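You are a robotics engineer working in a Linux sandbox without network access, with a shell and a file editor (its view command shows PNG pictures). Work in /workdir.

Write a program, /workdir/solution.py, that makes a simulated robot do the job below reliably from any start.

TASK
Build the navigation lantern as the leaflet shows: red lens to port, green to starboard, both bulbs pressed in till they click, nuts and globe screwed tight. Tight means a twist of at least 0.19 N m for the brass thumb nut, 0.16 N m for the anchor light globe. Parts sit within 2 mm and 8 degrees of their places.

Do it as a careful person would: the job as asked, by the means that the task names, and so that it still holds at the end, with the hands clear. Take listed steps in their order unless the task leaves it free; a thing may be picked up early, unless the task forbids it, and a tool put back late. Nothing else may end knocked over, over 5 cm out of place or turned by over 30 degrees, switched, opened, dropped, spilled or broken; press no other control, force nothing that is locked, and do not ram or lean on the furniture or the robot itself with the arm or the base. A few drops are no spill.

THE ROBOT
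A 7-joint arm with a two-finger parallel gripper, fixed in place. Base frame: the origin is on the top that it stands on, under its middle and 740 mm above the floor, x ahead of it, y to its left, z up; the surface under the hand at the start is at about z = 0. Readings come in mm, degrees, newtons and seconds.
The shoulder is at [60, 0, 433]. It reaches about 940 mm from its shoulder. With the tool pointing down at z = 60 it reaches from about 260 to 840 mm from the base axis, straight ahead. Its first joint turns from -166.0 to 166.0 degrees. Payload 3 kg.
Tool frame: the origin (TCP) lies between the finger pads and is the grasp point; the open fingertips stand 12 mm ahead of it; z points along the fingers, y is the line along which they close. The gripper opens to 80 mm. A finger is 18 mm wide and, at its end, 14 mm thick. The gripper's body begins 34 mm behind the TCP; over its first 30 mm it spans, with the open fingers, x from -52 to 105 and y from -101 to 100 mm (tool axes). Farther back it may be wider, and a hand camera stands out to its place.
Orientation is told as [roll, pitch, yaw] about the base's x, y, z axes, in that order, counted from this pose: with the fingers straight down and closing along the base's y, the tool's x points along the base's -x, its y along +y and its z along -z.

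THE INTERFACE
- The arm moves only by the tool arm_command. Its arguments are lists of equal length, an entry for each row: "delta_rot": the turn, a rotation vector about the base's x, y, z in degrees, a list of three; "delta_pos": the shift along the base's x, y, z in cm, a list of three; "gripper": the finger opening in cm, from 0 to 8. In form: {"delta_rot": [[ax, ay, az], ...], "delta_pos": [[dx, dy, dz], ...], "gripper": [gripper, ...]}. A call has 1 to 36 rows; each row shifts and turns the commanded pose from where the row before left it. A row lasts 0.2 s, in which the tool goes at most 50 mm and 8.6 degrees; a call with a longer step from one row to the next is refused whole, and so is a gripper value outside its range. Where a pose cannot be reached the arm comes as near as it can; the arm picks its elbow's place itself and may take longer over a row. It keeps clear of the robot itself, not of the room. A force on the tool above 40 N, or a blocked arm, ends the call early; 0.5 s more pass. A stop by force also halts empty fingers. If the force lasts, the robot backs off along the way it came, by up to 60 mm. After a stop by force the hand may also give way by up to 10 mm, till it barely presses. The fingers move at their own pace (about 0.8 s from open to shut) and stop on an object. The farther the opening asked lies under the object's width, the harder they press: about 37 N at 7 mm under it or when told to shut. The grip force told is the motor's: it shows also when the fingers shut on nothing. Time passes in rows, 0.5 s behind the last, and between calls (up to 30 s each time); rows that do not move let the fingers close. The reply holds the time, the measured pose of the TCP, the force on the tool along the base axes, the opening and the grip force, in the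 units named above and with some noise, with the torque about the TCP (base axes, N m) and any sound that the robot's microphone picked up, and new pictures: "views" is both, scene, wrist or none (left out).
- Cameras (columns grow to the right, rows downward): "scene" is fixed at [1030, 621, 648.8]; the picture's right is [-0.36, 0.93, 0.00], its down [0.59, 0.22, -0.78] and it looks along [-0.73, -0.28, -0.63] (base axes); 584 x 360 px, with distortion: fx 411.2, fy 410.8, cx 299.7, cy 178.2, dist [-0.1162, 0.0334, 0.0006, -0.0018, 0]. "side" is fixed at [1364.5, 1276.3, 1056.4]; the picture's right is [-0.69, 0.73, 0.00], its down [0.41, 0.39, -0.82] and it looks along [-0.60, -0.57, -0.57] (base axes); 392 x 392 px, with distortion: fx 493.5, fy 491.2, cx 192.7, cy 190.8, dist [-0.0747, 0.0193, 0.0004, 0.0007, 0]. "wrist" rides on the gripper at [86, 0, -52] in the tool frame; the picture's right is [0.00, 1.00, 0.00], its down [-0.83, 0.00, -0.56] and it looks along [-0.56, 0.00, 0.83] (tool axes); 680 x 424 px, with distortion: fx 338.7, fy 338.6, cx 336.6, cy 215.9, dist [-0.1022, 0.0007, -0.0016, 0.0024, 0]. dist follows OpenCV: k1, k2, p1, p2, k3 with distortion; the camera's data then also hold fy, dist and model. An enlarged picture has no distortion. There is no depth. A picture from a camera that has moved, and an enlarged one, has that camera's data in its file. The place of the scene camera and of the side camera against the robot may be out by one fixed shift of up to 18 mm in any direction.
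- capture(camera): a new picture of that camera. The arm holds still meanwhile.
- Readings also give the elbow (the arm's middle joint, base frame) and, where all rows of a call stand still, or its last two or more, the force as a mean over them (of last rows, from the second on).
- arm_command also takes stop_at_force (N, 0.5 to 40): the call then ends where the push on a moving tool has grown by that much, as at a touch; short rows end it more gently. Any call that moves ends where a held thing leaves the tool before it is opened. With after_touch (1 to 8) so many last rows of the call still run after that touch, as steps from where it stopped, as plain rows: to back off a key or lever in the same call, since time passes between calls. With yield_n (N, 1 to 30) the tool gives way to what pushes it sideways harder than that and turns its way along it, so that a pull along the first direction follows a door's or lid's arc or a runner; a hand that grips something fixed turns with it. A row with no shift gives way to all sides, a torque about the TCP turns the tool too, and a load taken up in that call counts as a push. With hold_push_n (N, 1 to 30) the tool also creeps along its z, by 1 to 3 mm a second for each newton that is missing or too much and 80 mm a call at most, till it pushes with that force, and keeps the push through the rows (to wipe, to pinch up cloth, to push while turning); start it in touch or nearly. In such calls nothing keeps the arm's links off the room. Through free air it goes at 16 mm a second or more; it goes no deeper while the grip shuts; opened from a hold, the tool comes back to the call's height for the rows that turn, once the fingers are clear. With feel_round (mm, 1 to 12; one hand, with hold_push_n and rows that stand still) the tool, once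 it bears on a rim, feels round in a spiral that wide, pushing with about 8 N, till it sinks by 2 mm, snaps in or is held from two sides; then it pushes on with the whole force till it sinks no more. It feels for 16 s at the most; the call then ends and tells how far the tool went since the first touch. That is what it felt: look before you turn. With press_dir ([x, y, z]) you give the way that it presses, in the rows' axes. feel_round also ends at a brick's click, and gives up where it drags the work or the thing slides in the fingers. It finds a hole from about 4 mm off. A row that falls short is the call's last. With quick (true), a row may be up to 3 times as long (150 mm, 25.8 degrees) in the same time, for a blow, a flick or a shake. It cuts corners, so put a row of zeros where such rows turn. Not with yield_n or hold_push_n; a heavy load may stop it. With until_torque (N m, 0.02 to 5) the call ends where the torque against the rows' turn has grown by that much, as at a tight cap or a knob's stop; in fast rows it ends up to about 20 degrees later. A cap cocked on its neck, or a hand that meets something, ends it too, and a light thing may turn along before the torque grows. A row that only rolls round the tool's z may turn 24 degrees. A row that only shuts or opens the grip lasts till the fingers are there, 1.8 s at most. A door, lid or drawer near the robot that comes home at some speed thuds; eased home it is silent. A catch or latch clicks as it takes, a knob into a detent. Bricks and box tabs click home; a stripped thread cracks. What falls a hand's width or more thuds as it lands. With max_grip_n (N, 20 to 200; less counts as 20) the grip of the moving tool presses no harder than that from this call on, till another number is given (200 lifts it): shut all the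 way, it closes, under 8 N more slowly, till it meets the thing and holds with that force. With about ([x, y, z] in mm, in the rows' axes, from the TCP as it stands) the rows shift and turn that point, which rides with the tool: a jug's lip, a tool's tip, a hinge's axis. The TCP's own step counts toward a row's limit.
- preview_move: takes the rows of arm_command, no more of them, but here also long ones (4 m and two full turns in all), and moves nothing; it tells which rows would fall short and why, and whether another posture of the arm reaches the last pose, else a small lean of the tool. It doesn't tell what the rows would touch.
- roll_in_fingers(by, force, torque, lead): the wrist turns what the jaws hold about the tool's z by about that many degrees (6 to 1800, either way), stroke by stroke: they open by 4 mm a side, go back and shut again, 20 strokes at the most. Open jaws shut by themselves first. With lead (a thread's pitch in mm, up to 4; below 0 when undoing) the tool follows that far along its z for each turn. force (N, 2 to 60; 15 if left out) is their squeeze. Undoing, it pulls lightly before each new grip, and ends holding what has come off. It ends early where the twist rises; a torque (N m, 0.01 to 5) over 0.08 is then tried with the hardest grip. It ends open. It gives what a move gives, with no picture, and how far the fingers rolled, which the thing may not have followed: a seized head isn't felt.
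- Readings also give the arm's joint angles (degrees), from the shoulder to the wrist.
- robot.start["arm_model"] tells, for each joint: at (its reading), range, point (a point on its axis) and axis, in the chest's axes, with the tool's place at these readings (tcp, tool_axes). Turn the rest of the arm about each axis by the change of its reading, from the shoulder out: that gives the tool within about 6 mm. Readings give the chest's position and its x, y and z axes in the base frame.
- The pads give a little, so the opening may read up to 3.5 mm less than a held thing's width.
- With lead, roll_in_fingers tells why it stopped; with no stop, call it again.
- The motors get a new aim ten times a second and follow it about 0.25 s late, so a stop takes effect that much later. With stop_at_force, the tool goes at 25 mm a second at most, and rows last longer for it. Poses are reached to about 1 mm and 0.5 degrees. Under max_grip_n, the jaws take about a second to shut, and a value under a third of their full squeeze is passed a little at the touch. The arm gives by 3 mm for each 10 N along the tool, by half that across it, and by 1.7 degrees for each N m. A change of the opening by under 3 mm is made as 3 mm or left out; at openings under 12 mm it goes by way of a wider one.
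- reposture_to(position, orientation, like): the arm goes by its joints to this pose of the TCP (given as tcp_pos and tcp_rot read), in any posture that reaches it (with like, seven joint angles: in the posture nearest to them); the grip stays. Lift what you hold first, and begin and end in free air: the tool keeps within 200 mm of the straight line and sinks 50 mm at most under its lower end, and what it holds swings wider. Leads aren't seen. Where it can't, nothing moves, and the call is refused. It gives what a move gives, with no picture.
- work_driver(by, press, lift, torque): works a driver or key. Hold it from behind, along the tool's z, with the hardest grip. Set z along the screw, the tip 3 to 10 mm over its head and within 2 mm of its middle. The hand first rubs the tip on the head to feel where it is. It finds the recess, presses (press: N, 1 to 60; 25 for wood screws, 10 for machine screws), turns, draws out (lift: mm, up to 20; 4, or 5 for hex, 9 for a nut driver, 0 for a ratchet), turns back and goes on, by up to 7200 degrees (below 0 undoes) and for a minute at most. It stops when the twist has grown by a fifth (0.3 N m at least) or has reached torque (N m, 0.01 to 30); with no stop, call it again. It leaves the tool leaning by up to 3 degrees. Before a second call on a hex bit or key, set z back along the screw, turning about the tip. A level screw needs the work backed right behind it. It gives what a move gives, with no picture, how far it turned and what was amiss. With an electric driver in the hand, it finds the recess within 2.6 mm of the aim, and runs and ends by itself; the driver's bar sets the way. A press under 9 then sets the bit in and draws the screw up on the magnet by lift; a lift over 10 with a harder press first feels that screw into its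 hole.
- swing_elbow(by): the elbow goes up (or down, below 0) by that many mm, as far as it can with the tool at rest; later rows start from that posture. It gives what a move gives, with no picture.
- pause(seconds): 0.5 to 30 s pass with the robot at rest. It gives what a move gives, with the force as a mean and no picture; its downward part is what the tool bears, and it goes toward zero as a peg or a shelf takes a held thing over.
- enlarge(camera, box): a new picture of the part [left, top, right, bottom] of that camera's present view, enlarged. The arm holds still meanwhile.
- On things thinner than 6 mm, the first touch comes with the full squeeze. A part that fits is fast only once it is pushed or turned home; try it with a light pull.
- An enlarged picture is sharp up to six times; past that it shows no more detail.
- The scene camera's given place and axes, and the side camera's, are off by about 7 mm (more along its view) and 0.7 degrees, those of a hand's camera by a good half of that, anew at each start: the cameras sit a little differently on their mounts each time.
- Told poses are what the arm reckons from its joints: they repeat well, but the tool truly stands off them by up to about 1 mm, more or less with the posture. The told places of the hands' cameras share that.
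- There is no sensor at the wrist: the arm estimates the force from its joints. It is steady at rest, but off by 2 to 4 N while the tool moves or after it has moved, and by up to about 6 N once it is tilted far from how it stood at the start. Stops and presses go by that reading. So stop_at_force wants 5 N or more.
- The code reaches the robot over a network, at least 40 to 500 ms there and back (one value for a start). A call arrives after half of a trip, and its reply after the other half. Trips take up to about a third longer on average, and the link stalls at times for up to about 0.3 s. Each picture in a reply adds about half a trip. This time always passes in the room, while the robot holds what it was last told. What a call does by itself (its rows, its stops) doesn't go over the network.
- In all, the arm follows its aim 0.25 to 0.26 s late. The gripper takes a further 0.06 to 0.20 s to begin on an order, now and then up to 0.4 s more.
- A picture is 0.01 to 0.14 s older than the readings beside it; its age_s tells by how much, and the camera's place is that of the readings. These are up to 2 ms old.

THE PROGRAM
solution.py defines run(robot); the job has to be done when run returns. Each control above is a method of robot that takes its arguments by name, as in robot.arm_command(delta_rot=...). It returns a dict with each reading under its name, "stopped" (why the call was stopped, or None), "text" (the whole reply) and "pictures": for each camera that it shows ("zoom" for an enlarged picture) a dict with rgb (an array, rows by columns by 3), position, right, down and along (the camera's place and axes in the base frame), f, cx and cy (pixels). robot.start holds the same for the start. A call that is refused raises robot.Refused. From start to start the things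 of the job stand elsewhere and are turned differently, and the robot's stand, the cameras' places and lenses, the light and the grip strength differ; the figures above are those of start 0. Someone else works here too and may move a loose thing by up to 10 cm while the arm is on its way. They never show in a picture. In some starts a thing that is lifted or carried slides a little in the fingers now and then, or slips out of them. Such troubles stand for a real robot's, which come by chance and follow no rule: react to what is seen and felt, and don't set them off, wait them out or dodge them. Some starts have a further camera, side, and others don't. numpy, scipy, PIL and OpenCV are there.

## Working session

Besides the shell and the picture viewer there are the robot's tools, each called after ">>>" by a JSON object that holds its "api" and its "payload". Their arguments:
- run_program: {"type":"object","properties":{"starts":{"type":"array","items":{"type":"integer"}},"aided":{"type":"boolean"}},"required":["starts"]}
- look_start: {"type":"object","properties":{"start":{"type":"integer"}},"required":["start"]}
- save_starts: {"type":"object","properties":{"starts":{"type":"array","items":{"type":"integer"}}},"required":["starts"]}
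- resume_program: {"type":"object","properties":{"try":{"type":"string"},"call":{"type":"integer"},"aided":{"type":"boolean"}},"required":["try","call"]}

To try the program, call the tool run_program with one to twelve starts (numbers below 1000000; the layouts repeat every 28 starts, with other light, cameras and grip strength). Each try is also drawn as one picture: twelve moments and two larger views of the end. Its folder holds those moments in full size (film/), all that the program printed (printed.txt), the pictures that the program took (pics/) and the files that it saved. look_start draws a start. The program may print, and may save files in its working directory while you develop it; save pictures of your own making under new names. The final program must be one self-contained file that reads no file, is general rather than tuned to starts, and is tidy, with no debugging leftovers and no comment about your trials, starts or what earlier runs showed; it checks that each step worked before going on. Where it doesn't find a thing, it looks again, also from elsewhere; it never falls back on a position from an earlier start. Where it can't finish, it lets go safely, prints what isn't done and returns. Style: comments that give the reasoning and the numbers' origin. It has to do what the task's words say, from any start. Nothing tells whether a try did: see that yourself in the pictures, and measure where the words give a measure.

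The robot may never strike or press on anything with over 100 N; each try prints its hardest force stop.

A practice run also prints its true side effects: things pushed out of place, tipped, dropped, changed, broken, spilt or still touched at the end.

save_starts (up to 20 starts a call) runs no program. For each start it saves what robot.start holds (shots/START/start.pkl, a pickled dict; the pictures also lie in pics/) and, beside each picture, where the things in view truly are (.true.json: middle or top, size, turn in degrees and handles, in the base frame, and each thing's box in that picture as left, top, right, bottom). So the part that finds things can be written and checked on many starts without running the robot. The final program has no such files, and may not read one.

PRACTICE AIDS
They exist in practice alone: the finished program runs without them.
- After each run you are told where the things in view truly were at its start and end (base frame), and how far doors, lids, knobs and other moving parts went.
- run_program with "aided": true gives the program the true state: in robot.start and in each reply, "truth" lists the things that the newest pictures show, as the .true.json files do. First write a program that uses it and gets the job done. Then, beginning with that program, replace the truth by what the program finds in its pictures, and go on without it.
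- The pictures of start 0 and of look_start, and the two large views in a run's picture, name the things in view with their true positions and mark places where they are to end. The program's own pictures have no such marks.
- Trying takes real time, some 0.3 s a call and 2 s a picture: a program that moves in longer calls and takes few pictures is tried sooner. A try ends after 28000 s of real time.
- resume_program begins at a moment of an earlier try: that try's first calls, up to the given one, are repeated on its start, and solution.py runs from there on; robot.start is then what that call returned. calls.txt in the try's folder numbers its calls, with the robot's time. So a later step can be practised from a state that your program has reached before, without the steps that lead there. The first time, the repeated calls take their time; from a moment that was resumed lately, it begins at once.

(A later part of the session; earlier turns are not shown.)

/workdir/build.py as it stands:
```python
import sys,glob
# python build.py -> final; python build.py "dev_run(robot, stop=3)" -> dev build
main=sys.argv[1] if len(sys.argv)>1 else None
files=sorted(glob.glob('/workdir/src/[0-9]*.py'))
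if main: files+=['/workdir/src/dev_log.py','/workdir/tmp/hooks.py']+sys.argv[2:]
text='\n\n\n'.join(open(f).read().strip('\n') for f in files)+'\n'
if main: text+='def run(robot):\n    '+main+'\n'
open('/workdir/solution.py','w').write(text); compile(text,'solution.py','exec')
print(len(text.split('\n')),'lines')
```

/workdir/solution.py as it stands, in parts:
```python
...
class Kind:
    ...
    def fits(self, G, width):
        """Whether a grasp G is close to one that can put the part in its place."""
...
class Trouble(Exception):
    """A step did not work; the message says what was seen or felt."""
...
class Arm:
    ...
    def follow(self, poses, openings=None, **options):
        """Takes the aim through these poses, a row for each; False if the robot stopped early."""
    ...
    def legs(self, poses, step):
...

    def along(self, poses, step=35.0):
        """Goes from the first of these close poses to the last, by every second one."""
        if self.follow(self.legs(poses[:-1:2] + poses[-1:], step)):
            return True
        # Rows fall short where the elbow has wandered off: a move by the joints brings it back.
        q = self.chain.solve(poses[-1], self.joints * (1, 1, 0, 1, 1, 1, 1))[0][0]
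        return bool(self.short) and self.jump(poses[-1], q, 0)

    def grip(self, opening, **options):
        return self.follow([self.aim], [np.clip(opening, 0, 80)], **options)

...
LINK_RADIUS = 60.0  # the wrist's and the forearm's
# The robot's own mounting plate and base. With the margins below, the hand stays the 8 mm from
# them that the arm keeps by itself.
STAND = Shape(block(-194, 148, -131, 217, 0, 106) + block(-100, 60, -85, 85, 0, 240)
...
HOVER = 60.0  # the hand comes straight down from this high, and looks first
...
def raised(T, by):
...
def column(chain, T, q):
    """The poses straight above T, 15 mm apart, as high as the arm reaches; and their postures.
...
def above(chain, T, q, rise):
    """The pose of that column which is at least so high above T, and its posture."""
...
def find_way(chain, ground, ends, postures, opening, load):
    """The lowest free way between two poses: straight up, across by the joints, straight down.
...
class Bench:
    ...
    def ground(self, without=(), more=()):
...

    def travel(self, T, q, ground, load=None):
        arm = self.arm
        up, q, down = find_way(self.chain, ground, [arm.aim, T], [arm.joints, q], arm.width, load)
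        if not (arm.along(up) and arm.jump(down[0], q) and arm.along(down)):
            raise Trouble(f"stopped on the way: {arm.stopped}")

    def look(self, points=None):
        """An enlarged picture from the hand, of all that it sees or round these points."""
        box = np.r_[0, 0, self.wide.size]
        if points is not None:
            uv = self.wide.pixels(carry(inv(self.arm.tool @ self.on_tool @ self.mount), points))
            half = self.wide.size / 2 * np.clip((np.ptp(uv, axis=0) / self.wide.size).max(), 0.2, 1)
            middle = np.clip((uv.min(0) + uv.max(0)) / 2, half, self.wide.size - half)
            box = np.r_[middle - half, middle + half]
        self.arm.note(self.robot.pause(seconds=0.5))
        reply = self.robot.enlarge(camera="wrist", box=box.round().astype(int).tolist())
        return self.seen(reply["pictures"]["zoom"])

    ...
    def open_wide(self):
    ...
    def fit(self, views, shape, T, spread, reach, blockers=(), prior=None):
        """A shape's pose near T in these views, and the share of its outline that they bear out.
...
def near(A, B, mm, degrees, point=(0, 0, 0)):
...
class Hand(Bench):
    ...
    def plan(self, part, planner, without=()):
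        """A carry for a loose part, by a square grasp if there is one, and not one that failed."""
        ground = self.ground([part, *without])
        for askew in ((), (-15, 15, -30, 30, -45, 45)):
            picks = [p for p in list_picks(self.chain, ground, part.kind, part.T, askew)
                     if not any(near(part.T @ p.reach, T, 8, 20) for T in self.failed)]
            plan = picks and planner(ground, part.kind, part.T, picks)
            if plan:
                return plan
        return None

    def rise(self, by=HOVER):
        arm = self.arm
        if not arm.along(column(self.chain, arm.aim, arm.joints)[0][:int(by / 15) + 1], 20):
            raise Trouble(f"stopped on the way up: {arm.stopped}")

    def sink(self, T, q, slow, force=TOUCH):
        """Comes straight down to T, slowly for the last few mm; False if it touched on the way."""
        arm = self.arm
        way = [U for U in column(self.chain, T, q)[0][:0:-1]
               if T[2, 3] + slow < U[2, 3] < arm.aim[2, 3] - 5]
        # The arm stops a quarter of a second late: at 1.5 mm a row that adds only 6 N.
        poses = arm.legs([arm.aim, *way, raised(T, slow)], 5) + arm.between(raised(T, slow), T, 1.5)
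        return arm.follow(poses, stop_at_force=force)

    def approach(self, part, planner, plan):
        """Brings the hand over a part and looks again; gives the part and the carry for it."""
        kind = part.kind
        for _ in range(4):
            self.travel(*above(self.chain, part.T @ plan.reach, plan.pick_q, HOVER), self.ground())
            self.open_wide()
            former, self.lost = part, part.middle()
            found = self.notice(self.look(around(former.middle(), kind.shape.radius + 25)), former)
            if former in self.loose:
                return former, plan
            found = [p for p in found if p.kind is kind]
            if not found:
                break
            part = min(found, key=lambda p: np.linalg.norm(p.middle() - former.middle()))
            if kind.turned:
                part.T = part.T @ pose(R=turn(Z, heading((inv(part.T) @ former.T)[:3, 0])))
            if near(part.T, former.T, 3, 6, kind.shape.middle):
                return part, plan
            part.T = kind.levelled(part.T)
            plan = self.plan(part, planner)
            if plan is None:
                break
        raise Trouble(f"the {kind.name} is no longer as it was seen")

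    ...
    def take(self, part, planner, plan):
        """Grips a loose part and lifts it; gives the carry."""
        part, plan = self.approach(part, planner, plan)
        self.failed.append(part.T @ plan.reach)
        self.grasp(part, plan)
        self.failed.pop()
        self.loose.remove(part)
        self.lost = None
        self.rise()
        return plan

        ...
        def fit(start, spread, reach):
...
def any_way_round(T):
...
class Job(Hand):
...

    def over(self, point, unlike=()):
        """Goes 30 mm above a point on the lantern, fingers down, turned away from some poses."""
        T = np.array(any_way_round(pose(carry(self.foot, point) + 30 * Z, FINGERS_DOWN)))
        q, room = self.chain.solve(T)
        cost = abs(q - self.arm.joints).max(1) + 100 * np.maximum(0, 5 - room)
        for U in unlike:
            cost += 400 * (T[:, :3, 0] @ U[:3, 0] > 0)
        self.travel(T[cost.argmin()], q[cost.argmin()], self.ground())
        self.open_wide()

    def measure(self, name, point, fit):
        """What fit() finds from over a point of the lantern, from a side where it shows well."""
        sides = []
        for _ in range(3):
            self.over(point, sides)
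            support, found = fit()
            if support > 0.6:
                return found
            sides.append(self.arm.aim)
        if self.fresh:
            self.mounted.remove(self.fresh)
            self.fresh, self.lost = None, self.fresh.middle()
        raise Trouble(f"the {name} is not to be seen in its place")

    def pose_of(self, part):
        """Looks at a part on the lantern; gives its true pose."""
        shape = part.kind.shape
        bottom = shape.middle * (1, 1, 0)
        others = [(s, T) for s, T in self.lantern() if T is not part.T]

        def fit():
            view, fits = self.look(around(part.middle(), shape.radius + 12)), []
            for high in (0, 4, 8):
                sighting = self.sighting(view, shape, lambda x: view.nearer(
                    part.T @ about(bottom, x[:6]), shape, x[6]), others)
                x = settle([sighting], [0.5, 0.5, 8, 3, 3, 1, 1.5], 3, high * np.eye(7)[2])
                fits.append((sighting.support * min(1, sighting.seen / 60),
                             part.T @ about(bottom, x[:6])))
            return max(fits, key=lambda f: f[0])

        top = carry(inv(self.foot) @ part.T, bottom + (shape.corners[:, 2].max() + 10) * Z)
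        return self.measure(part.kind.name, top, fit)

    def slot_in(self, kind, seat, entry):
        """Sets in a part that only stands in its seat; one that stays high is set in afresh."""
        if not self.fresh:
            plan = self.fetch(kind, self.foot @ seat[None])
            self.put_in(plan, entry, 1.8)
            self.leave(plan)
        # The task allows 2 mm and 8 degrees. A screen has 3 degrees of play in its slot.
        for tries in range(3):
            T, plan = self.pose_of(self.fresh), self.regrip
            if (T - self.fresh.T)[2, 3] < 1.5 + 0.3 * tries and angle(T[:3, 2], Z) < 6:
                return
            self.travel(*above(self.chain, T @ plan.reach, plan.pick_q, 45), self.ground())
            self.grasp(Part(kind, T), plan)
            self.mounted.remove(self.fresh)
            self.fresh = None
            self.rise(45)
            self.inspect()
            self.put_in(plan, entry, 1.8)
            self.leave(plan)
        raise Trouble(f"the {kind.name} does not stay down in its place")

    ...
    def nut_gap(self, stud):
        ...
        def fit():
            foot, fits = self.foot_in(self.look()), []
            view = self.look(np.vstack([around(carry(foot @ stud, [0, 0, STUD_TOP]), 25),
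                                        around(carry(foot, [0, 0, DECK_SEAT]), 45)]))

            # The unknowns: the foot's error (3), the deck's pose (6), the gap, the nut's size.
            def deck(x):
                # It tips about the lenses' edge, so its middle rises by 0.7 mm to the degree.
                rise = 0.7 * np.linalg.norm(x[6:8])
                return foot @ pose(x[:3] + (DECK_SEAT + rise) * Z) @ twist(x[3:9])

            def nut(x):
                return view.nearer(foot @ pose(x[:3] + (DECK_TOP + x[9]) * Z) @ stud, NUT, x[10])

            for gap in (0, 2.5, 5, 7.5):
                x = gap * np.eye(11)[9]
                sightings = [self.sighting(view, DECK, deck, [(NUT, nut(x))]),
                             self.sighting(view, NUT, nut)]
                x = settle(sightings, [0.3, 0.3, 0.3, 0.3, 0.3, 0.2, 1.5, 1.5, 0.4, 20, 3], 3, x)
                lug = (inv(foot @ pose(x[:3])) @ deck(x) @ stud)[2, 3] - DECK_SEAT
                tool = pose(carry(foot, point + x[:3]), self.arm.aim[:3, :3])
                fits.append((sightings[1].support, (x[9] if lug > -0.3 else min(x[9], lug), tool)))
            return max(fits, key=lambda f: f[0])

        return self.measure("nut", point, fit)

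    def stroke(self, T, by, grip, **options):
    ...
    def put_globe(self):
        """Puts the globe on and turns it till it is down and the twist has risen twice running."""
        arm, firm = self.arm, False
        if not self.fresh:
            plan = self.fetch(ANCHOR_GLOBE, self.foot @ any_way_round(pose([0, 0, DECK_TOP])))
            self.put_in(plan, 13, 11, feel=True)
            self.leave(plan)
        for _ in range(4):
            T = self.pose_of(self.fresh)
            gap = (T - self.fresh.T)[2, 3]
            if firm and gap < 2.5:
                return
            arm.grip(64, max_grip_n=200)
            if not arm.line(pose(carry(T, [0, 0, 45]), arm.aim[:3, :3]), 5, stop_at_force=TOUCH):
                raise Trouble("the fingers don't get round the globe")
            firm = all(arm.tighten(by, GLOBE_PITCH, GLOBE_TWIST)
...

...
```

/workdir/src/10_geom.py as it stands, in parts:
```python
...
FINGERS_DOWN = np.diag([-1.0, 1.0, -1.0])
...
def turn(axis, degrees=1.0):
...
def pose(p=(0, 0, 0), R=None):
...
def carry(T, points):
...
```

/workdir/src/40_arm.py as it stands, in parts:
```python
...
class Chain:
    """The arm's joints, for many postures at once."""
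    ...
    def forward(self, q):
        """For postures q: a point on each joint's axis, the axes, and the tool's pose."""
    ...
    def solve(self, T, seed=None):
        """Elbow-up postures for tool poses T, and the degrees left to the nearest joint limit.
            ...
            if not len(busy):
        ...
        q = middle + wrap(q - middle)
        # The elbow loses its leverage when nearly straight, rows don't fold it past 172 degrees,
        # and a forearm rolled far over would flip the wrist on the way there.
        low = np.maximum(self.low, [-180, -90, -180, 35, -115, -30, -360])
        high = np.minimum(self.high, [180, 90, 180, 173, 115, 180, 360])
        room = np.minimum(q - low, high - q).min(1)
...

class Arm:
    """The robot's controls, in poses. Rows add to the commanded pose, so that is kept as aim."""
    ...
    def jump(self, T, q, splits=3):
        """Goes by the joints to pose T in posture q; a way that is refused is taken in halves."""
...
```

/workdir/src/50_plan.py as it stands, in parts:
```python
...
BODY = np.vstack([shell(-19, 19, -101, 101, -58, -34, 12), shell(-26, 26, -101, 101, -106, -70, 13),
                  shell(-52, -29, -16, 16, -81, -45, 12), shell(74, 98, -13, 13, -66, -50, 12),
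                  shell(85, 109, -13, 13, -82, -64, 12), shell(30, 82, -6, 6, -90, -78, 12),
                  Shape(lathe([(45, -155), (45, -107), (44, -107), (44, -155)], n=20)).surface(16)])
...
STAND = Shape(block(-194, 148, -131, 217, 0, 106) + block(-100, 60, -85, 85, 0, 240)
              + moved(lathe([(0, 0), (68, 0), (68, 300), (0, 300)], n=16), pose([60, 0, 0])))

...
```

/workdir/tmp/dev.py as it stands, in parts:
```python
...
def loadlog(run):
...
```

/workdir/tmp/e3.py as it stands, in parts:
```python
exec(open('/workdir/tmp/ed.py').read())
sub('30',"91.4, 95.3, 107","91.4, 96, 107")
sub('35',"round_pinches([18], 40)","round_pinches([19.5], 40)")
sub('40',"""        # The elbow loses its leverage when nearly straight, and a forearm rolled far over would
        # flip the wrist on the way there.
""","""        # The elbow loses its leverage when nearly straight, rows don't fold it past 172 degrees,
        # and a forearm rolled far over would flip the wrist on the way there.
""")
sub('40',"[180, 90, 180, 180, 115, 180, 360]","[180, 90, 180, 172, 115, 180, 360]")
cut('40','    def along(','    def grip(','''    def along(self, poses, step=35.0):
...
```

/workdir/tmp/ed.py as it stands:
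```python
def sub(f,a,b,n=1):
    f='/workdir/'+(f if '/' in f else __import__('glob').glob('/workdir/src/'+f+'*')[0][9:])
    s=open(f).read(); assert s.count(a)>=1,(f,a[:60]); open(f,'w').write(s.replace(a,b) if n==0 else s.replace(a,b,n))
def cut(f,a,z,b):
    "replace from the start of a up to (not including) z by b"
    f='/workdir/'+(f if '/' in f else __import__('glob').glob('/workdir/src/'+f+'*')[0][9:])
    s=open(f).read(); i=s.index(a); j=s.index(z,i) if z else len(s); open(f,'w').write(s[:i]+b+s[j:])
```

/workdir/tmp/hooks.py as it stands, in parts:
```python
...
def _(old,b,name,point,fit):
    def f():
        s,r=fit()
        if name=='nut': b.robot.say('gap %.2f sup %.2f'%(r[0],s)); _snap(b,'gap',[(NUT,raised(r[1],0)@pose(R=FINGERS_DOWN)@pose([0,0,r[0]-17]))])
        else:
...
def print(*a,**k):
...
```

>>> {"api": "run_program", "payload": {"starts": [3]}}

```text
start 3: the program crashed; ended at 56 s after 28 calls; force stops 0; side effects: none; picture: runs/027_start3/film.png
truly, at the start (base frame, mm): light screen middle [184.0, -152.0, 32.0], turned 62.0 degrees; light screen middle [452.0, -96.0, 32.0], turned -72.0 degrees; red side lens middle [164.0, 102.0, 32.0], turned -122.0 degrees; white stern lens middle [318.0, 170.0, 32.0], turned -59.0 degrees; green side lens middle [188.0, -70.0, 32.0], turned -144.0 degrees; lantern deck middle [369.0, -405.0, 18.0], turned -90.0 degrees; large lantern bulb middle [307.0, 19.0, 21.0], turned 56.0 degrees; small lantern bulb middle [275.0, -359.0, 18.0], turned 65.0 degrees; brass thumb nut middle [180.0, -377.0, 17.0], turned 178.0 degrees; brass thumb nut middle [164.0, -505.0, 17.0], turned 111.0 degrees; brass thumb nut middle [210.0, -471.0, 17.0], turned -90.0 degrees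; anchor light globe middle [277.0, -521.0, 37.0], turned -173.0 degrees; lantern leaflet middle [593.0, -238.0, 133.0], turned -90.0 degrees; lantern foot middle [320.0, -205.0, 58.0], turned -90.0 degrees; lantern kit board middle [295.0, -205.0, 9.0], turned -90.0 degrees
truly, at the end (base frame, mm): light screen middle [184.0, -152.0, 32.0], turned 62.0 degrees; light screen middle [452.0, -96.0, 32.0], turned -72.0 degrees; red side lens middle [164.0, 102.0, 32.0], turned -122.0 degrees; white stern lens middle [318.0, 170.0, 32.0], turned -59.0 degrees; green side lens middle [188.0, -70.0, 32.0], turned -144.0 degrees; lantern deck middle [369.0, -405.0, 18.0], turned -90.0 degrees; large lantern bulb middle [307.0, 19.0, 21.0], turned 56.0 degrees; small lantern bulb middle [275.0, -359.0, 18.0], turned 65.0 degrees; brass thumb nut middle [180.0, -377.0, 17.0], turned 178.0 degrees; brass thumb nut middle [164.0, -505.0, 17.0], turned 111.0 degrees; brass thumb nut middle [210.0, -471.0, 17.0], turned -90.0 degrees; anchor light globe middle [277.0, -521.0, 37.0], turned -173.0 degrees; lantern foot middle [320.0, -205.0, 58.0], turned -90.0 degrees; lantern kit board middle [295.0, -205.0, 9.0], turned -90.0 degrees; lantern leaflet middle [593.0, -238.0, 133.0], turned -90.0 degrees

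  File "solution.py", line 838, in jump
    self.note(self.robot.reposture_to(position=T[:3, 3].tolist(),
              ~~~~~~~~~~~~~~~~~~~~~~~^^^^^^^^^^^^^^^^^^^^^^^^^^^^
                                      orientation=angles.tolist(), like=q.tolist()))
                                      ^^^^^^^^^^^^^^^^^^^^^^^^^^^^^^^^^^^^^^^^^^^^^
  File "solution.py", line 2135, in call
    try: r = fn(**kw)
             ~~^^^^^^
           ~~~~~~~~~~~~^^
Refused: it found no way there; nothing moved

During handling of the above exception, another exception occurred:

Traceback (most recent call last):
  File "solution.py", line 838, in jump
    self.note(self.robot.reposture_to(position=T[:3, 3].tolist(),
              ~~~~~~~~~~~~~~~~~~~~~~~^^^^^^^^^^^^^^^^^^^^^^^^^^^^
  File "solution.py", line 2135, in call
    try: r = fn(**kw)
             ~~^^^^^^
Refused: it found no way there; nothing moved

During handling of the above exception, another exception occurred:

Traceback (most recent call last):
  File "solution.py", line 2247, in run
    sw(robot)
    ~~^^^^^^^
  File "solution.py", line 2243, in sw
    a.jump(P(170),q[0]); say('jump'); a.line(P(145)); say('145'); a.line(P(122),5); say('122')
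    ~~~~~~^^^^^^^^^^^^^
  File "solution.py", line 845, in jump
    and self.jump(T, q, splits - 1))
        ~~~~~~~~~^^^^^^^^^^^^^^^^^^
  File "solution.py", line 845, in jump
    and self.jump(T, q, splits - 1))
        ~~~~~~~~~^^^^^^^^^^^^^^^^^^
  File "solution.py", line 845, in jump
    and self.jump(T, q, splits - 1))
        ~~~~~~~~~^^^^^^^^^^^^^^^^^^
  File "solution.py", line 842, in jump
    raise Trouble(f"the arm can't go there: {refusal}")
<run_path>.Trouble: the arm can't go there: it found no way there; nothing moved
```

```bash
cd /workdir && cat runs/027_start3/printed.txt | head -32 | cut -c1-150
```

```text
near [-28, 0, -12, 163, 0, 17, -9] [339.3, -230.2, 200.1] 
low [-33, 17, -3, 160, 13, 3, -19] [340.1, -230.2, 124.3] 
rows in [-34, 13, 6, 172, 16, -6, -14] [298.2, -152.9, 125.3] 
145 [-28, 7, 1, 174, 17, -1, -14] [297.9, -152.3, 145.2] 
200 [84, 44, -93, 170, 77, 45, -52] [297.9, -151.9, 200.0] 
125 [60, 44, -64, 163, 97, 39, -65] [298.3, -152.5, 124.5] 
wound [65, 52, -67, 164, 100, 47, -184] [298.6, -152.1, 124.2] 
turned [54, 37, -60, 163, 95, 31, 94] [298.2, -151.8, 123.9] 
wound [65, 52, -67, 163, 99, 47, -183] [298.9, -152.3, 124.3] 
turned [54, 37, -60, 163, 95, 31, 95] [298.1, -152.5, 124.3] 
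up [79, 31, -89, 170, 74, 32, 110] [298.3, -152.7, 184.8] 
want [-69.0, -2.0, 40.0, 176.0, 11.0, 6.0, -10.0] [-3.]
jump [-111, -20, 99, 169, 70, 21, -50] [298.7, -152.1, 170.3] 
145 [-131, -22, 120, 166, 82, 19, -60] [298.5, -152.7, 144.9] 
122 [-136, -29, 127, 162, 93, 23, -68] [298.5, -152.0, 122.0] 
turned [-140, -27, 130, 162, 91, 20, 95] [297.9, -152.3, 122.2] 
turned [-140, -27, 131, 162, 93, 20, 94] [298.0, -152.1, 121.7] 
up [-100, -20, 87, 171, 64, 23, 117] [298.0, -152.3, 182.5] 
want [4.0, -2.0, -40.0, 176.0, -11.0, 6.0, 5.0] [-3.]
Traceback (most recent call last):
  File "solution.py", line 838, in jump
    self.note(self.robot.reposture_to(position=T[:3, 3].tolist(),
              ~~~~~~~~~~~~~~~~~~~~~~~^^^^^^^^^^^^^^^^^^^^^^^^^^^^
  File "solution.py", line 2135, in call
    try: r = fn(**kw)
             ~~^^^^^^
```

```bash
cd /workdir && cat > tmp/j5.py <<'E'
exec(open('/workdir/tmp/st.py').read())
L=loadlog('025_start2'); c=Chain(L[0][2])
def show(q,t=''):
    P,A,T=c.forward(np.array(q,float)[None]); P=P[0]; T=T[0]; r=lambda p:np.hypot(p[...,0]-60,p[...,1])
    H=carry(T,BODY); k=r(H).argmin()
    print(t,'hand r%.0f z%.0f at'%(r(H[k]),H[k,2]),BODY[k].round(),'| link7',*['r%.0f z%.0f'%(r(p),p[2]) for p in (carry(T,[0,0,-130]),carry(T,[0,0,-207]),P[4])],'| elbow r%.0f z%.0f'%(r(P[3]),P[3][2]))
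for i in (288,291,292,293,297): show(L[i][2]['joint angles'],str(i))
show([-28, 7, 1, 174, 17, -1, -14],'L3')
E
python tmp/j5.py; grep -h "out of reach" runs/*/trace.txt | sed 's/.*out of reach, approached as far as the arm can: //' | sed 's/[0-9.]\+/N/g' | cut -c1-90 | sort | uniq -c | sort -rn | head -5; ls runs/025_start2/film | tail -3
```

```text
288 hand r161 z204 at [ 98. -13. -50.] | link7 r276 z208 r324 z268 r256 z323 | elbow r177 z708
291 hand r103 z234 at [ 98. -13. -50.] | link7 r216 z229 r264 z286 r203 z345 | elbow r133 z731
292 hand r96 z208 at [ 98. -13. -50.] | link7 r209 z211 r253 z271 r192 z325 | elbow r162 z717
293 hand r106 z248 at [ 98. -13. -50.] | link7 r219 z239 r269 z295 r208 z355 | elbow r118 z738
297 hand r106 z248 at [ 98. -13. -50.] | link7 r218 z239 r269 z295 r208 z355 | elbow r118 z738
L3 hand r172 z208 at [109.  13. -64.] | link7 r282 z274 r282 z351 r196 z351 | elbow r120 z737
     12 row N (row N: the arm would meet the robot's body; short by N mm and N degrees) | stops so
      3 row N (row N: the arm would meet the robot's body; short by N mm and N degrees)
09_405s.png
10_503s.png
11_604s.png
```

```bash
cd /workdir && cat > tmp/e4.py <<'E'
exec(open('/workdir/tmp/ed.py').read())
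sub('40',"""        # The elbow loses its leverage when nearly straight, rows don't fold it past 172 degrees,
        # and a forearm rolled far over would flip the wrist on the way there.
""","""        # The elbow loses its leverage when nearly straight, and a forearm rolled far over would
        # flip the wrist on the way there.
""")
sub('40',"[180, 90, 180, 173, 115, 180, 360]","[180, 90, 180, 180, 115, 180, 360]")
sub('50',"(68, 0), (68, 300)","(100, 0), (100, 300)")
E
python tmp/e4.py; (python tmp/plan1.py 2 18 21 3 > tmp/p1.txt 2>&1 & python tmp/p3.py > tmp/p2.txt 2>&1; wait; cat tmp/p1.txt; grep -v "^[0-9]" tmp/p2.txt | grep "'[0-9][0-9]\?[/']" | cut -c1-300)
```

```text
2 5s large bulb(24>68 w24 a7 c13) nutFAIL[-150. -312.   17.]
18 6s red lens(0>0 w45 a0 c7)(30>60 w58T a0 c15) nut(38>38 w24 a0 c6) small bulb(45>45 w18 a0 c12)
21 7s large bulb(45>45 w24 a0 c10) small bulb(27>23 w18T a45 c17)(45>45 w18 a0 c9)
3 5s red lens(37>38 w4 a0 c11) green lens(37>37 w4 a0 c11)
    small bulb ['46/j4=133', '47/j4=133', '47/j4=133', '47/j4=133']
    nut ['0', '0', '3/j4=155', '3/j4=155']
    nut ['0', '0', '13/j4=157', '13/j4=157']
    small bulb ['0', '0', '0', '0']
    nut ['0', '0', '2/j4=155', '2/j4=155']
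```

```bash
cd /workdir && cat > tmp/pv.py <<'E'
def pv(robot):
    import re
    a=Arm(robot); c=a.chain; out=[]
    for b in (-30,0,35):
        u=turn(Z,b)@X
        for name,R0 in (('cam38',turn(Y,38)@FINGERS_DOWN),('cam20',turn(Y,20)@FINGERS_DOWN),('box20',turn(Y,20)@turn(Z,180)@FINGERS_DOWN),('side30',turn(Y,30)@turn(Z,90)@FINGERS_DOWN)):
            R=turn(Z,b)@R0; P=lambda r,z:pose(np.array([60,0,z])+r*u,R)
            T=P(300,250); q,room=c.solve(T)
            if room[0]<0: print(b,name,'no ik'); continue
            a.jump(T,q[0]); s=''
            for z in (20,50,80,110,140,170):
                poses=[P(300,z)]+[P(r,z) for r in range(240,69,-5)]
                st=list(zip([a.aim]+poses,poses))
                r=robot.preview_move(delta_pos=[((y-x)[:3,3]/10).tolist() for x,y in st],delta_rot=[[0,0,0]]*len(st),gripper=[3.7]*len(st))
                t=r.get('would fall short') or ''; m=re.search(r'rows? (\d+)',t)
                if not m: s+=' z%d ok'%z; continue
                T=poses[int(m.group(1))-1]; H=carry(T,BODY); rr=np.hypot(H[:,0]-60,H[:,1]); k=rr.argmin()
                s+=' z%d:r%.0f>(%.0f,%.0f)%s'%(z,np.hypot(T[0,3]-60,T[1,3]),rr[k],H[k,2],'' if 'body' in t else 'J'); out.append((T,t))
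            print(b,name,s)
    print(out[0][1][:300]); pickle.dump(out,open('pv.pkl','wb'))
E
python build.py "pv(robot)" tmp/pv.py
```

```text
2252 lines
```

>>> {"api": "run_program", "payload": {"starts": [2]}}

```text
start 2: the program ran to its end; ended at 43 s after 84 calls; force stops 0; side effects: none; picture: runs/028_start2/film.png
truly, at the start (base frame, mm): light screen middle [176.0, 348.0, 32.0], turned -92.0 degrees; light screen middle [387.0, 597.0, 32.0], turned -33.0 degrees; red side lens middle [258.0, 760.0, 32.0], turned -130.0 degrees; white stern lens middle [148.0, 730.0, 32.0], turned 26.0 degrees; green side lens middle [169.0, 451.0, 32.0], turned 78.0 degrees; lantern deck middle [369.0, 195.0, 18.0], turned -90.0 degrees; large lantern bulb middle [443.0, 512.0, 21.0], turned 155.0 degrees; small lantern bulb middle [395.0, 75.0, 28.0], turned -90.0 degrees; brass thumb nut middle [170.0, 83.0, 17.0], turned -172.0 degrees; brass thumb nut middle [270.0, 203.0, 17.0], turned -85.0 degrees; brass thumb nut middle [278.0, 138.0, 17.0], turned -173.0 degrees; anchor light globe middle [289.0, 33.0, 37.0], turned 134.0 degrees; lantern foot middle [320.0, 395.0, 58.0], turned -90.0 degrees; lantern kit board middle [295.0, 395.0, 9.0], turned -90.0 degrees; lantern leaflet middle [585.0, 380.0, 133.0], turned -89.0 degrees
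truly, at the end (base frame, mm): light screen middle [176.0, 348.0, 32.0], turned -92.0 degrees; light screen middle [387.0, 597.0, 32.0], turned -33.0 degrees; red side lens middle [258.0, 760.0, 32.0], turned -130.0 degrees; white stern lens middle [148.0, 730.0, 32.0], turned 26.0 degrees; green side lens middle [169.0, 451.0, 32.0], turned 78.0 degrees; lantern deck middle [369.0, 195.0, 18.0], turned -90.0 degrees; large lantern bulb middle [443.0, 512.0, 21.0], turned 155.0 degrees; small lantern bulb middle [395.0, 75.0, 28.0], turned -90.0 degrees; brass thumb nut middle [170.0, 83.0, 17.0], turned -172.0 degrees; brass thumb nut middle [270.0, 203.0, 17.0], turned -85.0 degrees; brass thumb nut middle [278.0, 138.0, 17.0], turned -173.0 degrees; anchor light globe middle [289.0, 33.0, 37.0], turned 134.0 degrees; lantern foot middle [320.0, 395.0, 58.0], turned -90.0 degrees; lantern kit board middle [295.0, 395.0, 9.0], turned -90.0 degrees; lantern leaflet middle [585.0, 380.0, 133.0], turned -89.0 degrees
-30 cam38  z20:r130>(84,138) z50:r135>(89,168) z80:r140>(94,198) z110:r135>(89,228) z140:r110>(64,258) z170:r110>(64,288)
-30 cam20  z20:r175>(95,117) z50:r170>(90,147) z80:r170>(90,177) z110:r165>(85,207) z140:r165>(85,237)J z170:r175>(95,267)J
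-30 box20  z20:r140>(107,80) z50:r140>(107,110) z80:r145>(112,140) z110:r180>(147,170)J z140:r195>(162,200)J z170:r200>(167,230)J
-30 side30  z20:r170>(100,100) z50:r155>(85,130) z80:r160>(90,160) z110:r155>(85,190) z140:r145>(75,220) z170:r145>(75,250)
0 cam38  z20:r135>(89,138) z50:r140>(94,168) z80:r140>(94,198) z110:r135>(89,228) z140:r115>(69,258) z170:r110>(64,288)
0 cam20  z20:r165>(85,117) z50:r175>(95,147) z80:r175>(95,177) z110:r170>(90,207) z140:r165>(85,237)J z170:r170>(90,267)J
0 box20  z20:r115>(82,80) z50:r115>(82,110) z80:r145>(112,140) z110:r180>(147,170) z140:r195>(162,200)J z170:r200>(167,230)J
0 side30  z20:r145>(75,100) z50:r155>(85,130) z80:r165>(95,160) z110:r160>(90,190) z140:r150>(80,220) z170:r150>(80,250)
35 cam38  z20:r155>(109,138) z50:r155>(109,168) z80:r155>(109,198) z110:r150>(104,228) z140:r115>(69,258) z170:r125>(79,288)
35 cam20  z20:r185>(105,117) z50:r175>(95,147) z80:r175>(95,177) z110:r170>(90,207) z140:r175>(95,237) z170:r195>(115,267)
35 box20  z20:r170>(137,80) z50:r170>(137,110) z80:r155>(122,140) z110:r180>(147,170) z140:r195>(162,200)J z170:r200>(167,230)J
35 side30  z20:r175>(105,100) z50:r160>(90,130) z80:r165>(95,160) z110:r160>(90,190) z140:r150>(80,220) z170:r160>(90,250)
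row 24, 25, 26, 27, 28, 29, 30, 31, 32, 33, 34, 35, 36 (row 24: the arm would meet the robot's body; short by 7.0 mm and 0.0 degrees; no clear posture reaches the last pose from here)
```

```bash
cd /workdir && cat runs/028_start2/printed.txt | head -32 | cut -c1-300
```

```text
-30 cam38  z20:r130>(84,138) z50:r135>(89,168) z80:r140>(94,198) z110:r135>(89,228) z140:r110>(64,258) z170:r110>(64,288)
-30 cam20  z20:r175>(95,117) z50:r170>(90,147) z80:r170>(90,177) z110:r165>(85,207) z140:r165>(85,237)J z170:r175>(95,267)J
-30 box20  z20:r140>(107,80) z50:r140>(107,110) z80:r145>(112,140) z110:r180>(147,170)J z140:r195>(162,200)J z170:r200>(167,230)J
-30 side30  z20:r170>(100,100) z50:r155>(85,130) z80:r160>(90,160) z110:r155>(85,190) z140:r145>(75,220) z170:r145>(75,250)
0 cam38  z20:r135>(89,138) z50:r140>(94,168) z80:r140>(94,198) z110:r135>(89,228) z140:r115>(69,258) z170:r110>(64,288)
0 cam20  z20:r165>(85,117) z50:r175>(95,147) z80:r175>(95,177) z110:r170>(90,207) z140:r165>(85,237)J z170:r170>(90,267)J
0 box20  z20:r115>(82,80) z50:r115>(82,110) z80:r145>(112,140) z110:r180>(147,170) z140:r195>(162,200)J z170:r200>(167,230)J
0 side30  z20:r145>(75,100) z50:r155>(85,130) z80:r165>(95,160) z110:r160>(90,190) z140:r150>(80,220) z170:r150>(80,250)
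35 cam38  z20:r155>(109,138) z50:r155>(109,168) z80:r155>(109,198) z110:r150>(104,228) z140:r115>(69,258) z170:r125>(79,288)
35 cam20  z20:r185>(105,117) z50:r175>(95,147) z80:r175>(95,177) z110:r170>(90,207) z140:r175>(95,237) z170:r195>(115,267)
35 box20  z20:r170>(137,80) z50:r170>(137,110) z80:r155>(122,140) z110:r180>(147,170) z140:r195>(162,200)J z170:r200>(167,230)J
35 side30  z20:r175>(105,100) z50:r160>(90,130) z80:r165>(95,160) z110:r160>(90,190) z140:r150>(80,220) z170:r160>(90,250)
row 24, 25, 26, 27, 28, 29, 30, 31, 32, 33, 34, 35, 36 (row 24: the arm would meet the robot's body; short by 7.0 mm and 0.0 degrees; no clear posture reaches the last pose from here)
```

```bash
cd /workdir && cat > tmp/e5.py <<'E'
exec(open('/workdir/tmp/ed.py').read())
cut('40','    def along(','    def grip(','''    def along(self, poses, step=35.0):
        """Goes from the first of these close poses to the last, by every second one."""
        return self.follow(self.legs(poses[:-1:2] + poses[-1:], step))

''')
cut('60','    def travel(','    def look(','''    def travel(self, T, q, ground, load=None):
        arm = self.arm
        # In rows the arm picks its own posture, so the way across is checked again after them.
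        for _ in range(4):
            up, arrive, down = find_way(self.chain, ground, [arm.aim, T], [arm.joints, q],
                                        arm.width, load)
            if len(up) == 1:
                if arm.jump(down[0], arrive) and arm.along(down):
                    return
                break
            if not (arm.along(up) or arm.short):
                break
        raise Trouble(f"stopped on the way: {arm.stopped}")

''')
cut('70','    def rise(','    def sink(','''    def rise(self, by=HOVER):
        """Goes straight up, or as far as the arm can."""
        arm = self.arm
        if not (arm.along(column(self.chain, arm.aim, arm.joints)[0][:int(by / 15) + 1], 20)
                or arm.short):
            raise Trouble(f"stopped on the way up: {arm.stopped}")

''')
sub('70',"""            self.travel(*above(self.chain, part.T @ plan.reach, plan.pick_q, HOVER), self.ground())
            self.open_wide()
""","""            self.failed.append(part.T @ plan.reach)
            self.travel(*above(self.chain, self.failed[-1], plan.pick_q, HOVER), self.ground())
            self.failed.pop()
            self.open_wide()
""")
sub('70',"(-15, 15, -30, 30, -45, 45)","(-7, 7, -15, 15, -30, 30, -45, 45)")
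sub('70',"near(part.T @ p.reach, T, 8, 20)","near(part.T @ p.reach, T, 8, 10)")
sub('50',"""# The robot's own mounting plate and base. With the margins below, the hand stays the 8 mm from
# them that the arm keeps by itself.""","""# The robot's own mounting plate and base. With the margins below, the hand stays as far from
# them as the arm keeps by itself.""")
cut('80','    def over(','    def measure(','''    def over(self, point, unlike):
        """Goes 30 mm above a point on the lantern, turned away from some poses.

        Gives the pose in which the fingers point straight down at it.
        """
        T = np.array(any_way_round(pose(carry(self.foot, point), FINGERS_DOWN)))
        q, room = self.chain.solve(T)
        cost = abs(q - self.arm.joints).max(1) + 100 * np.maximum(0, 5 - room)
        for U in unlike:
            cost += 400 * (T[:, :3, 0] @ U[:3, 0] > 0)
        self.travel(*above(self.chain, T[cost.argmin()], q[cost.argmin()], 30), self.ground())
        self.open_wide()
        return T[cost.argmin()]

''')
sub('80','''        """What fit() finds from over a point of the lantern, from a side where it shows well."""
        sides = []
        for _ in range(3):
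            self.over(point, sides)
            support, found = fit()
            if support > 0.6:
                return found
            sides.append(self.arm.aim)
''','''        """What fit() finds from over a point of the lantern, from a side where it shows well.

        Also gives how the hand is turned there, with the fingers straight down.
        """
        sides = []
        for _ in range(3):
            sides.append(self.over(point, sides))
            support, found = fit()
            if support > 0.6:
                return found, sides[-1][:3, :3]
''')
sub('80',"""                tool = pose(carry(foot, point + x[:3]), self.arm.aim[:3, :3])
                fits.append((sightings[1].support, (x[9] if lug > -0.3 else min(x[9], lug), tool)))
""","""                gap = x[9] if lug > -0.3 else min(x[9], lug)
                fits.append((sightings[1].support, (gap, carry(foot, point + x[:3]))))
""")
sub('80',"""        return self.measure("nut", point, fit)
""","""        (gap, place), R = self.measure("nut", point, fit)
        return gap, pose(place, R)
""")
sub('80','"""Looks at a part on the lantern; gives its true pose."""','"""Looks at a part on the lantern; gives its true pose, and how the hand is turned."""')
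sub('80',"T, plan = self.pose_of(self.fresh), self.regrip","T, plan = self.pose_of(self.fresh)[0], self.regrip")
sub('80',"T = self.pose_of(self.fresh)\n","T, R = self.pose_of(self.fresh)\n")
sub('80',"pose(carry(T, [0, 0, 45]), arm.aim[:3, :3])","pose(carry(T, [0, 0, 45]), R)")
sub('tmp/hooks.py',"raised(r[1],0)@pose(R=FINGERS_DOWN)@pose([0,0,r[0]-17])","pose(r[1]+(r[0]-17)*Z)")
E
python tmp/e5.py; python build.py "dev_run(robot)"; python -m pyflakes solution.py 2>/dev/null | head
```

```text
2245 lines
```

>>> {"api": "run_program", "payload": {"starts": [4,6,2,3]}}

```text
start 4: the program ran to its end; ended at 1407 s after 732 calls; force stops 0; side effects: none; picture: runs/029_start4/film.png
truly, at the start (base frame, mm): light screen middle [420.0, 450.0, 32.0], turned -21.0 degrees; light screen middle [616.0, 315.0, 32.0], turned 17.0 degrees; red side lens middle [728.0, 413.0, 32.0], turned -40.0 degrees; white stern lens middle [762.0, 292.0, 32.0], turned 168.0 degrees; green side lens middle [648.0, 225.0, 32.0], turned 115.0 degrees; lantern deck middle [195.0, 231.0, 18.0], turned 180.0 degrees; large lantern bulb middle [572.0, 166.0, 21.0], turned 158.0 degrees; small lantern bulb middle [235.0, 394.0, 18.0], turned -163.0 degrees; brass thumb nut middle [186.0, 434.0, 17.0], turned -113.0 degrees; brass thumb nut middle [126.0, 458.0, 17.0], turned 68.0 degrees; brass thumb nut middle [44.0, 385.0, 17.0], turned 28.0 degrees; anchor light globe middle [60.0, 315.0, 37.0], turned 180.0 degrees; lantern leaflet middle [418.0, 12.0, 133.0], turned 178.0 degrees; lantern foot middle [395.0, 280.0, 58.0], turned 180.0 degrees; lantern kit board middle [395.0, 305.0, 9.0], turned 180.0 degrees
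truly, at the end (base frame, mm): light screen middle [424.0, 291.0, 68.0], turned 23.0 degrees; light screen middle [366.0, 292.0, 68.0], turned 158.0 degrees; red side lens middle [421.0, 261.0, 68.0], turned -34.0 degrees; white stern lens middle [396.0, 309.0, 68.0], turned 90.0 degrees; green side lens middle [367.0, 262.0, 68.0], turned -146.0 degrees; lantern deck middle [395.0, 271.0, 100.0], turned -180.0 degrees; large lantern bulb middle [395.0, 280.0, 65.0], turned -119.0 degrees; small lantern bulb middle [395.0, 280.0, 115.0], turned 45.0 degrees; brass thumb nut middle [447.0, 301.0, 103.0], turned -179.0 degrees; brass thumb nut middle [395.0, 223.0, 104.0], turned 122.0 degrees; brass thumb nut middle [342.0, 301.0, 104.0], turned 168.0 degrees; anchor light globe middle [395.0, 280.0, 124.0], turned 93.0 degrees; lantern foot middle [395.0, 280.0, 58.0], turned 180.0 degrees; lantern kit board middle [395.0, 305.0, 9.0], turned 180.0 degrees; lantern leaflet middle [418.0, 12.0, 133.0], turned 178.0 degrees
Trouble: the fingers did not shut on the nut
reached 19 t1403 real 2474 calls 731

start 6: the program ran to its end; ended at 1685 s after 923 calls; force stops 0; side effects: none; picture: runs/029_start6/film.png
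truly, at the start (base frame, mm): light screen middle [325.0, 392.0, 32.0], turned 31.0 degrees; light screen middle [523.0, 150.0, 32.0], turned -21.0 degrees; red side lens middle [703.0, 415.0, 32.0], turned 64.0 degrees; white stern lens middle [708.0, 326.0, 32.0], turned -73.0 degrees; green side lens middle [626.0, 280.0, 32.0], turned -27.0 degrees; lantern deck middle [195.0, 231.0, 18.0], turned 180.0 degrees; large lantern bulb middle [595.0, 165.0, 21.0], turned 79.0 degrees; small lantern bulb middle [196.0, 432.0, 18.0], turned 129.0 degrees; brass thumb nut middle [241.0, 415.0, 17.0], turned 168.0 degrees; brass thumb nut middle [154.0, 320.0, 17.0], turned -131.0 degrees; brass thumb nut middle [9.0, 399.0, 17.0], turned 51.0 degrees; anchor light globe middle [73.0, 350.0, 37.0], turned 3.0 degrees; lantern leaflet middle [413.0, 8.0, 133.0], turned 177.0 degrees
truly, at the end (base frame, mm): light screen middle [424.0, 291.0, 68.0], turned 23.0 degrees; light screen middle [366.0, 291.0, 68.0], turned 158.0 degrees; red side lens middle [423.0, 261.0, 68.0], turned -34.0 degrees; white stern lens middle [395.0, 309.0, 68.0], turned 90.0 degrees; green side lens middle [368.0, 261.0, 68.0], turned -146.0 degrees; lantern deck middle [395.0, 271.0, 100.0], turned -180.0 degrees; large lantern bulb middle [395.0, 279.0, 65.0], turned -88.0 degrees; small lantern bulb middle [395.0, 280.0, 115.0], turned 112.0 degrees; brass thumb nut middle [395.0, 222.0, 104.0], turned -38.0 degrees; brass thumb nut middle [448.0, 301.0, 103.0], turned -81.0 degrees; brass thumb nut middle [343.0, 301.0, 104.0], turned 104.0 degrees; anchor light globe middle [257.0, 423.0, 37.0], turned 142.0 degrees; lantern foot middle [395.0, 279.0, 58.0], turned -180.0 degrees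; lantern kit board middle [395.0, 305.0, 9.0], turned 180.0 degrees
truly, parts that move: blue mailer front wall turns from 90 (shut) to 0 (open) degrees: 0 at the start, 0 to 0 on the way, 0 at the end; blue mailer right front ear turns from 90 (shut) to 0 (open) degrees: -0 at the start, -0 to -0 on the way, -0 at the end
Trouble: the nut does not run down its stud
Trouble: stopped on the way: the held thing left the tool; the commanded pose is now the measured one
Trouble: the globe has left the fingers
Trouble: stopped on the way: the held thing left the tool; the commanded pose is now the measured one
Trouble: the globe has left the fingers
Trouble: the globe does not go into its place
Trouble: the globe does not go into its place
NOT DONE 18 screw the globe on

start 2: the program ran to its end; ended at 895 s after 544 calls; force stops 0; side effects: none; picture: runs/029_start2/film.png
truly, at the start (base frame, mm): light screen middle [176.0, 348.0, 32.0], turned -92.0 degrees; light screen middle [387.0, 597.0, 32.0], turned -33.0 degrees; red side lens middle [258.0, 760.0, 32.0], turned -130.0 degrees; white stern lens middle [148.0, 730.0, 32.0], turned 26.0 degrees; green side lens middle [169.0, 451.0, 32.0], turned 78.0 degrees; lantern deck middle [369.0, 195.0, 18.0], turned -90.0 degrees; large lantern bulb middle [443.0, 512.0, 21.0], turned 155.0 degrees; small lantern bulb middle [395.0, 75.0, 28.0], turned -90.0 degrees; brass thumb nut middle [170.0, 83.0, 17.0], turned -172.0 degrees; brass thumb nut middle [270.0, 203.0, 17.0], turned -85.0 degrees; brass thumb nut middle [278.0, 138.0, 17.0], turned -173.0 degrees; anchor light globe middle [289.0, 33.0, 37.0], turned 134.0 degrees; lantern foot middle [320.0, 395.0, 58.0], turned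 -90.0 degrees; lantern kit board middle [295.0, 395.0, 9.0], turned -90.0 degrees; lantern leaflet middle [585.0, 380.0, 133.0], turned -89.0 degrees
truly, at the end (base frame, mm): light screen middle [308.0, 424.0, 68.0], turned 112.0 degrees; light screen middle [308.0, 366.0, 68.0], turned -112.0 degrees; red side lens middle [339.0, 422.0, 68.0], turned 56.0 degrees; white stern lens middle [291.0, 394.0, 68.0], turned 180.0 degrees; green side lens middle [339.0, 368.0, 68.0], turned -56.0 degrees; lantern deck middle [328.0, 394.0, 100.0], turned -90.0 degrees; large lantern bulb middle [320.0, 395.0, 65.0], turned 158.0 degrees; small lantern bulb middle [395.0, 75.0, 28.0], turned -90.0 degrees; brass thumb nut middle [170.0, 83.0, 17.0], turned -172.0 degrees; brass thumb nut middle [377.0, 395.0, 104.0], turned 79.0 degrees; brass thumb nut middle [298.0, 448.0, 105.0], turned 66.0 degrees; anchor light globe middle [289.0, 33.0, 37.0], turned 134.0 degrees; lantern foot middle [320.0, 395.0, 58.0], turned -90.0 degrees; lantern kit board middle [295.0, 395.0, 9.0], turned -90.0 degrees
Trouble: stopped on the way: None
Trouble: stopped on the way: row 5 (row 5: the arm would meet the robot's body; short by 19.0 mm and 0.0 degrees)
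Trouble: the hand can't get at the nut
Trouble: the hand can't get at the nut
Trouble: the hand can't get at the nut
Trouble: the hand can't get at the nut
Trouble: the hand can't get at the nut
NOT DONE 10 put the starboard nut on

start 3: the program ran to its end; ended at 402 s after 260 calls; force stops 0; side effects: nl red is still touched; picture: runs/029_start3/film.png
truly, at the start (base frame, mm): light screen middle [184.0, -152.0, 32.0], turned 62.0 degrees; light screen middle [452.0, -96.0, 32.0], turned -72.0 degrees; red side lens middle [164.0, 102.0, 32.0], turned -122.0 degrees; white stern lens middle [318.0, 170.0, 32.0], turned -59.0 degrees; green side lens middle [188.0, -70.0, 32.0], turned -144.0 degrees; lantern deck middle [369.0, -405.0, 18.0], turned -90.0 degrees; large lantern bulb middle [307.0, 19.0, 21.0], turned 56.0 degrees; small lantern bulb middle [275.0, -359.0, 18.0], turned 65.0 degrees; brass thumb nut middle [180.0, -377.0, 17.0], turned 178.0 degrees; brass thumb nut middle [164.0, -505.0, 17.0], turned 111.0 degrees; brass thumb nut middle [210.0, -471.0, 17.0], turned -90.0 degrees; anchor light globe middle [277.0, -521.0, 37.0], turned -173.0 degrees; lantern leaflet middle [593.0, -238.0, 133.0], turned -90.0 degrees; lantern foot middle [320.0, -205.0, 58.0], turned -90.0 degrees; lantern kit board middle [295.0, -205.0, 9.0], turned -90.0 degrees
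truly, at the end (base frame, mm): light screen middle [308.0, -176.0, 68.0], turned 112.0 degrees; light screen middle [308.0, -234.0, 68.0], turned -112.0 degrees; red side lens middle [173.0, 100.0, 201.0], turned -118.0 degrees; white stern lens middle [318.0, 170.0, 32.0], turned -59.0 degrees; green side lens middle [188.0, -70.0, 32.0], turned -144.0 degrees; lantern deck middle [369.0, -405.0, 18.0], turned -90.0 degrees; large lantern bulb middle [320.0, -205.0, 65.0], turned -28.0 degrees; small lantern bulb middle [276.0, -360.0, 18.0], turned -24.0 degrees; brass thumb nut middle [180.0, -377.0, 17.0], turned 178.0 degrees; brass thumb nut middle [164.0, -505.0, 17.0], turned 111.0 degrees; brass thumb nut middle [210.0, -471.0, 17.0], turned -90.0 degrees; anchor light globe middle [277.0, -521.0, 37.0], turned -173.0 degrees; teal crew t-shirt middle [272.0, 356.0, 34.0], its own corners (two of the hem, then the upper outer ends) [[238.0, 245.0, 11.0], [329.0, 351.0, 6.0], [315.0, 364.0, 18.0], [198.0, 317.0, 5.0]], the middle of its top edge [301.0, 419.0, 9.0], 19% lying open; white washing basket middle [280.0, 348.0, 30.0], turned 0.0 degrees; lantern foot middle [320.0, -205.0, 58.0], turned -90.0 degrees; lantern kit board middle [295.0, -205.0, 9.0], turned -90.0 degrees
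Trouble: no place to put the red lens down
Trouble: no place to put the red lens down
Trouble: no place to put the red lens down
Trouble: no place to put the red lens down
Trouble: no place to put the red lens down
Trouble: no place to put the red lens down
NOT DONE 4 set the red lens in to port
Trouble: no place to put the red lens down
Trouble: no place to put the red lens down
Trouble: no place to put the red lens down
Trouble: no place to put the red lens down
Trouble: no place to put the red lens down
Trouble: no place to put the red lens down
```

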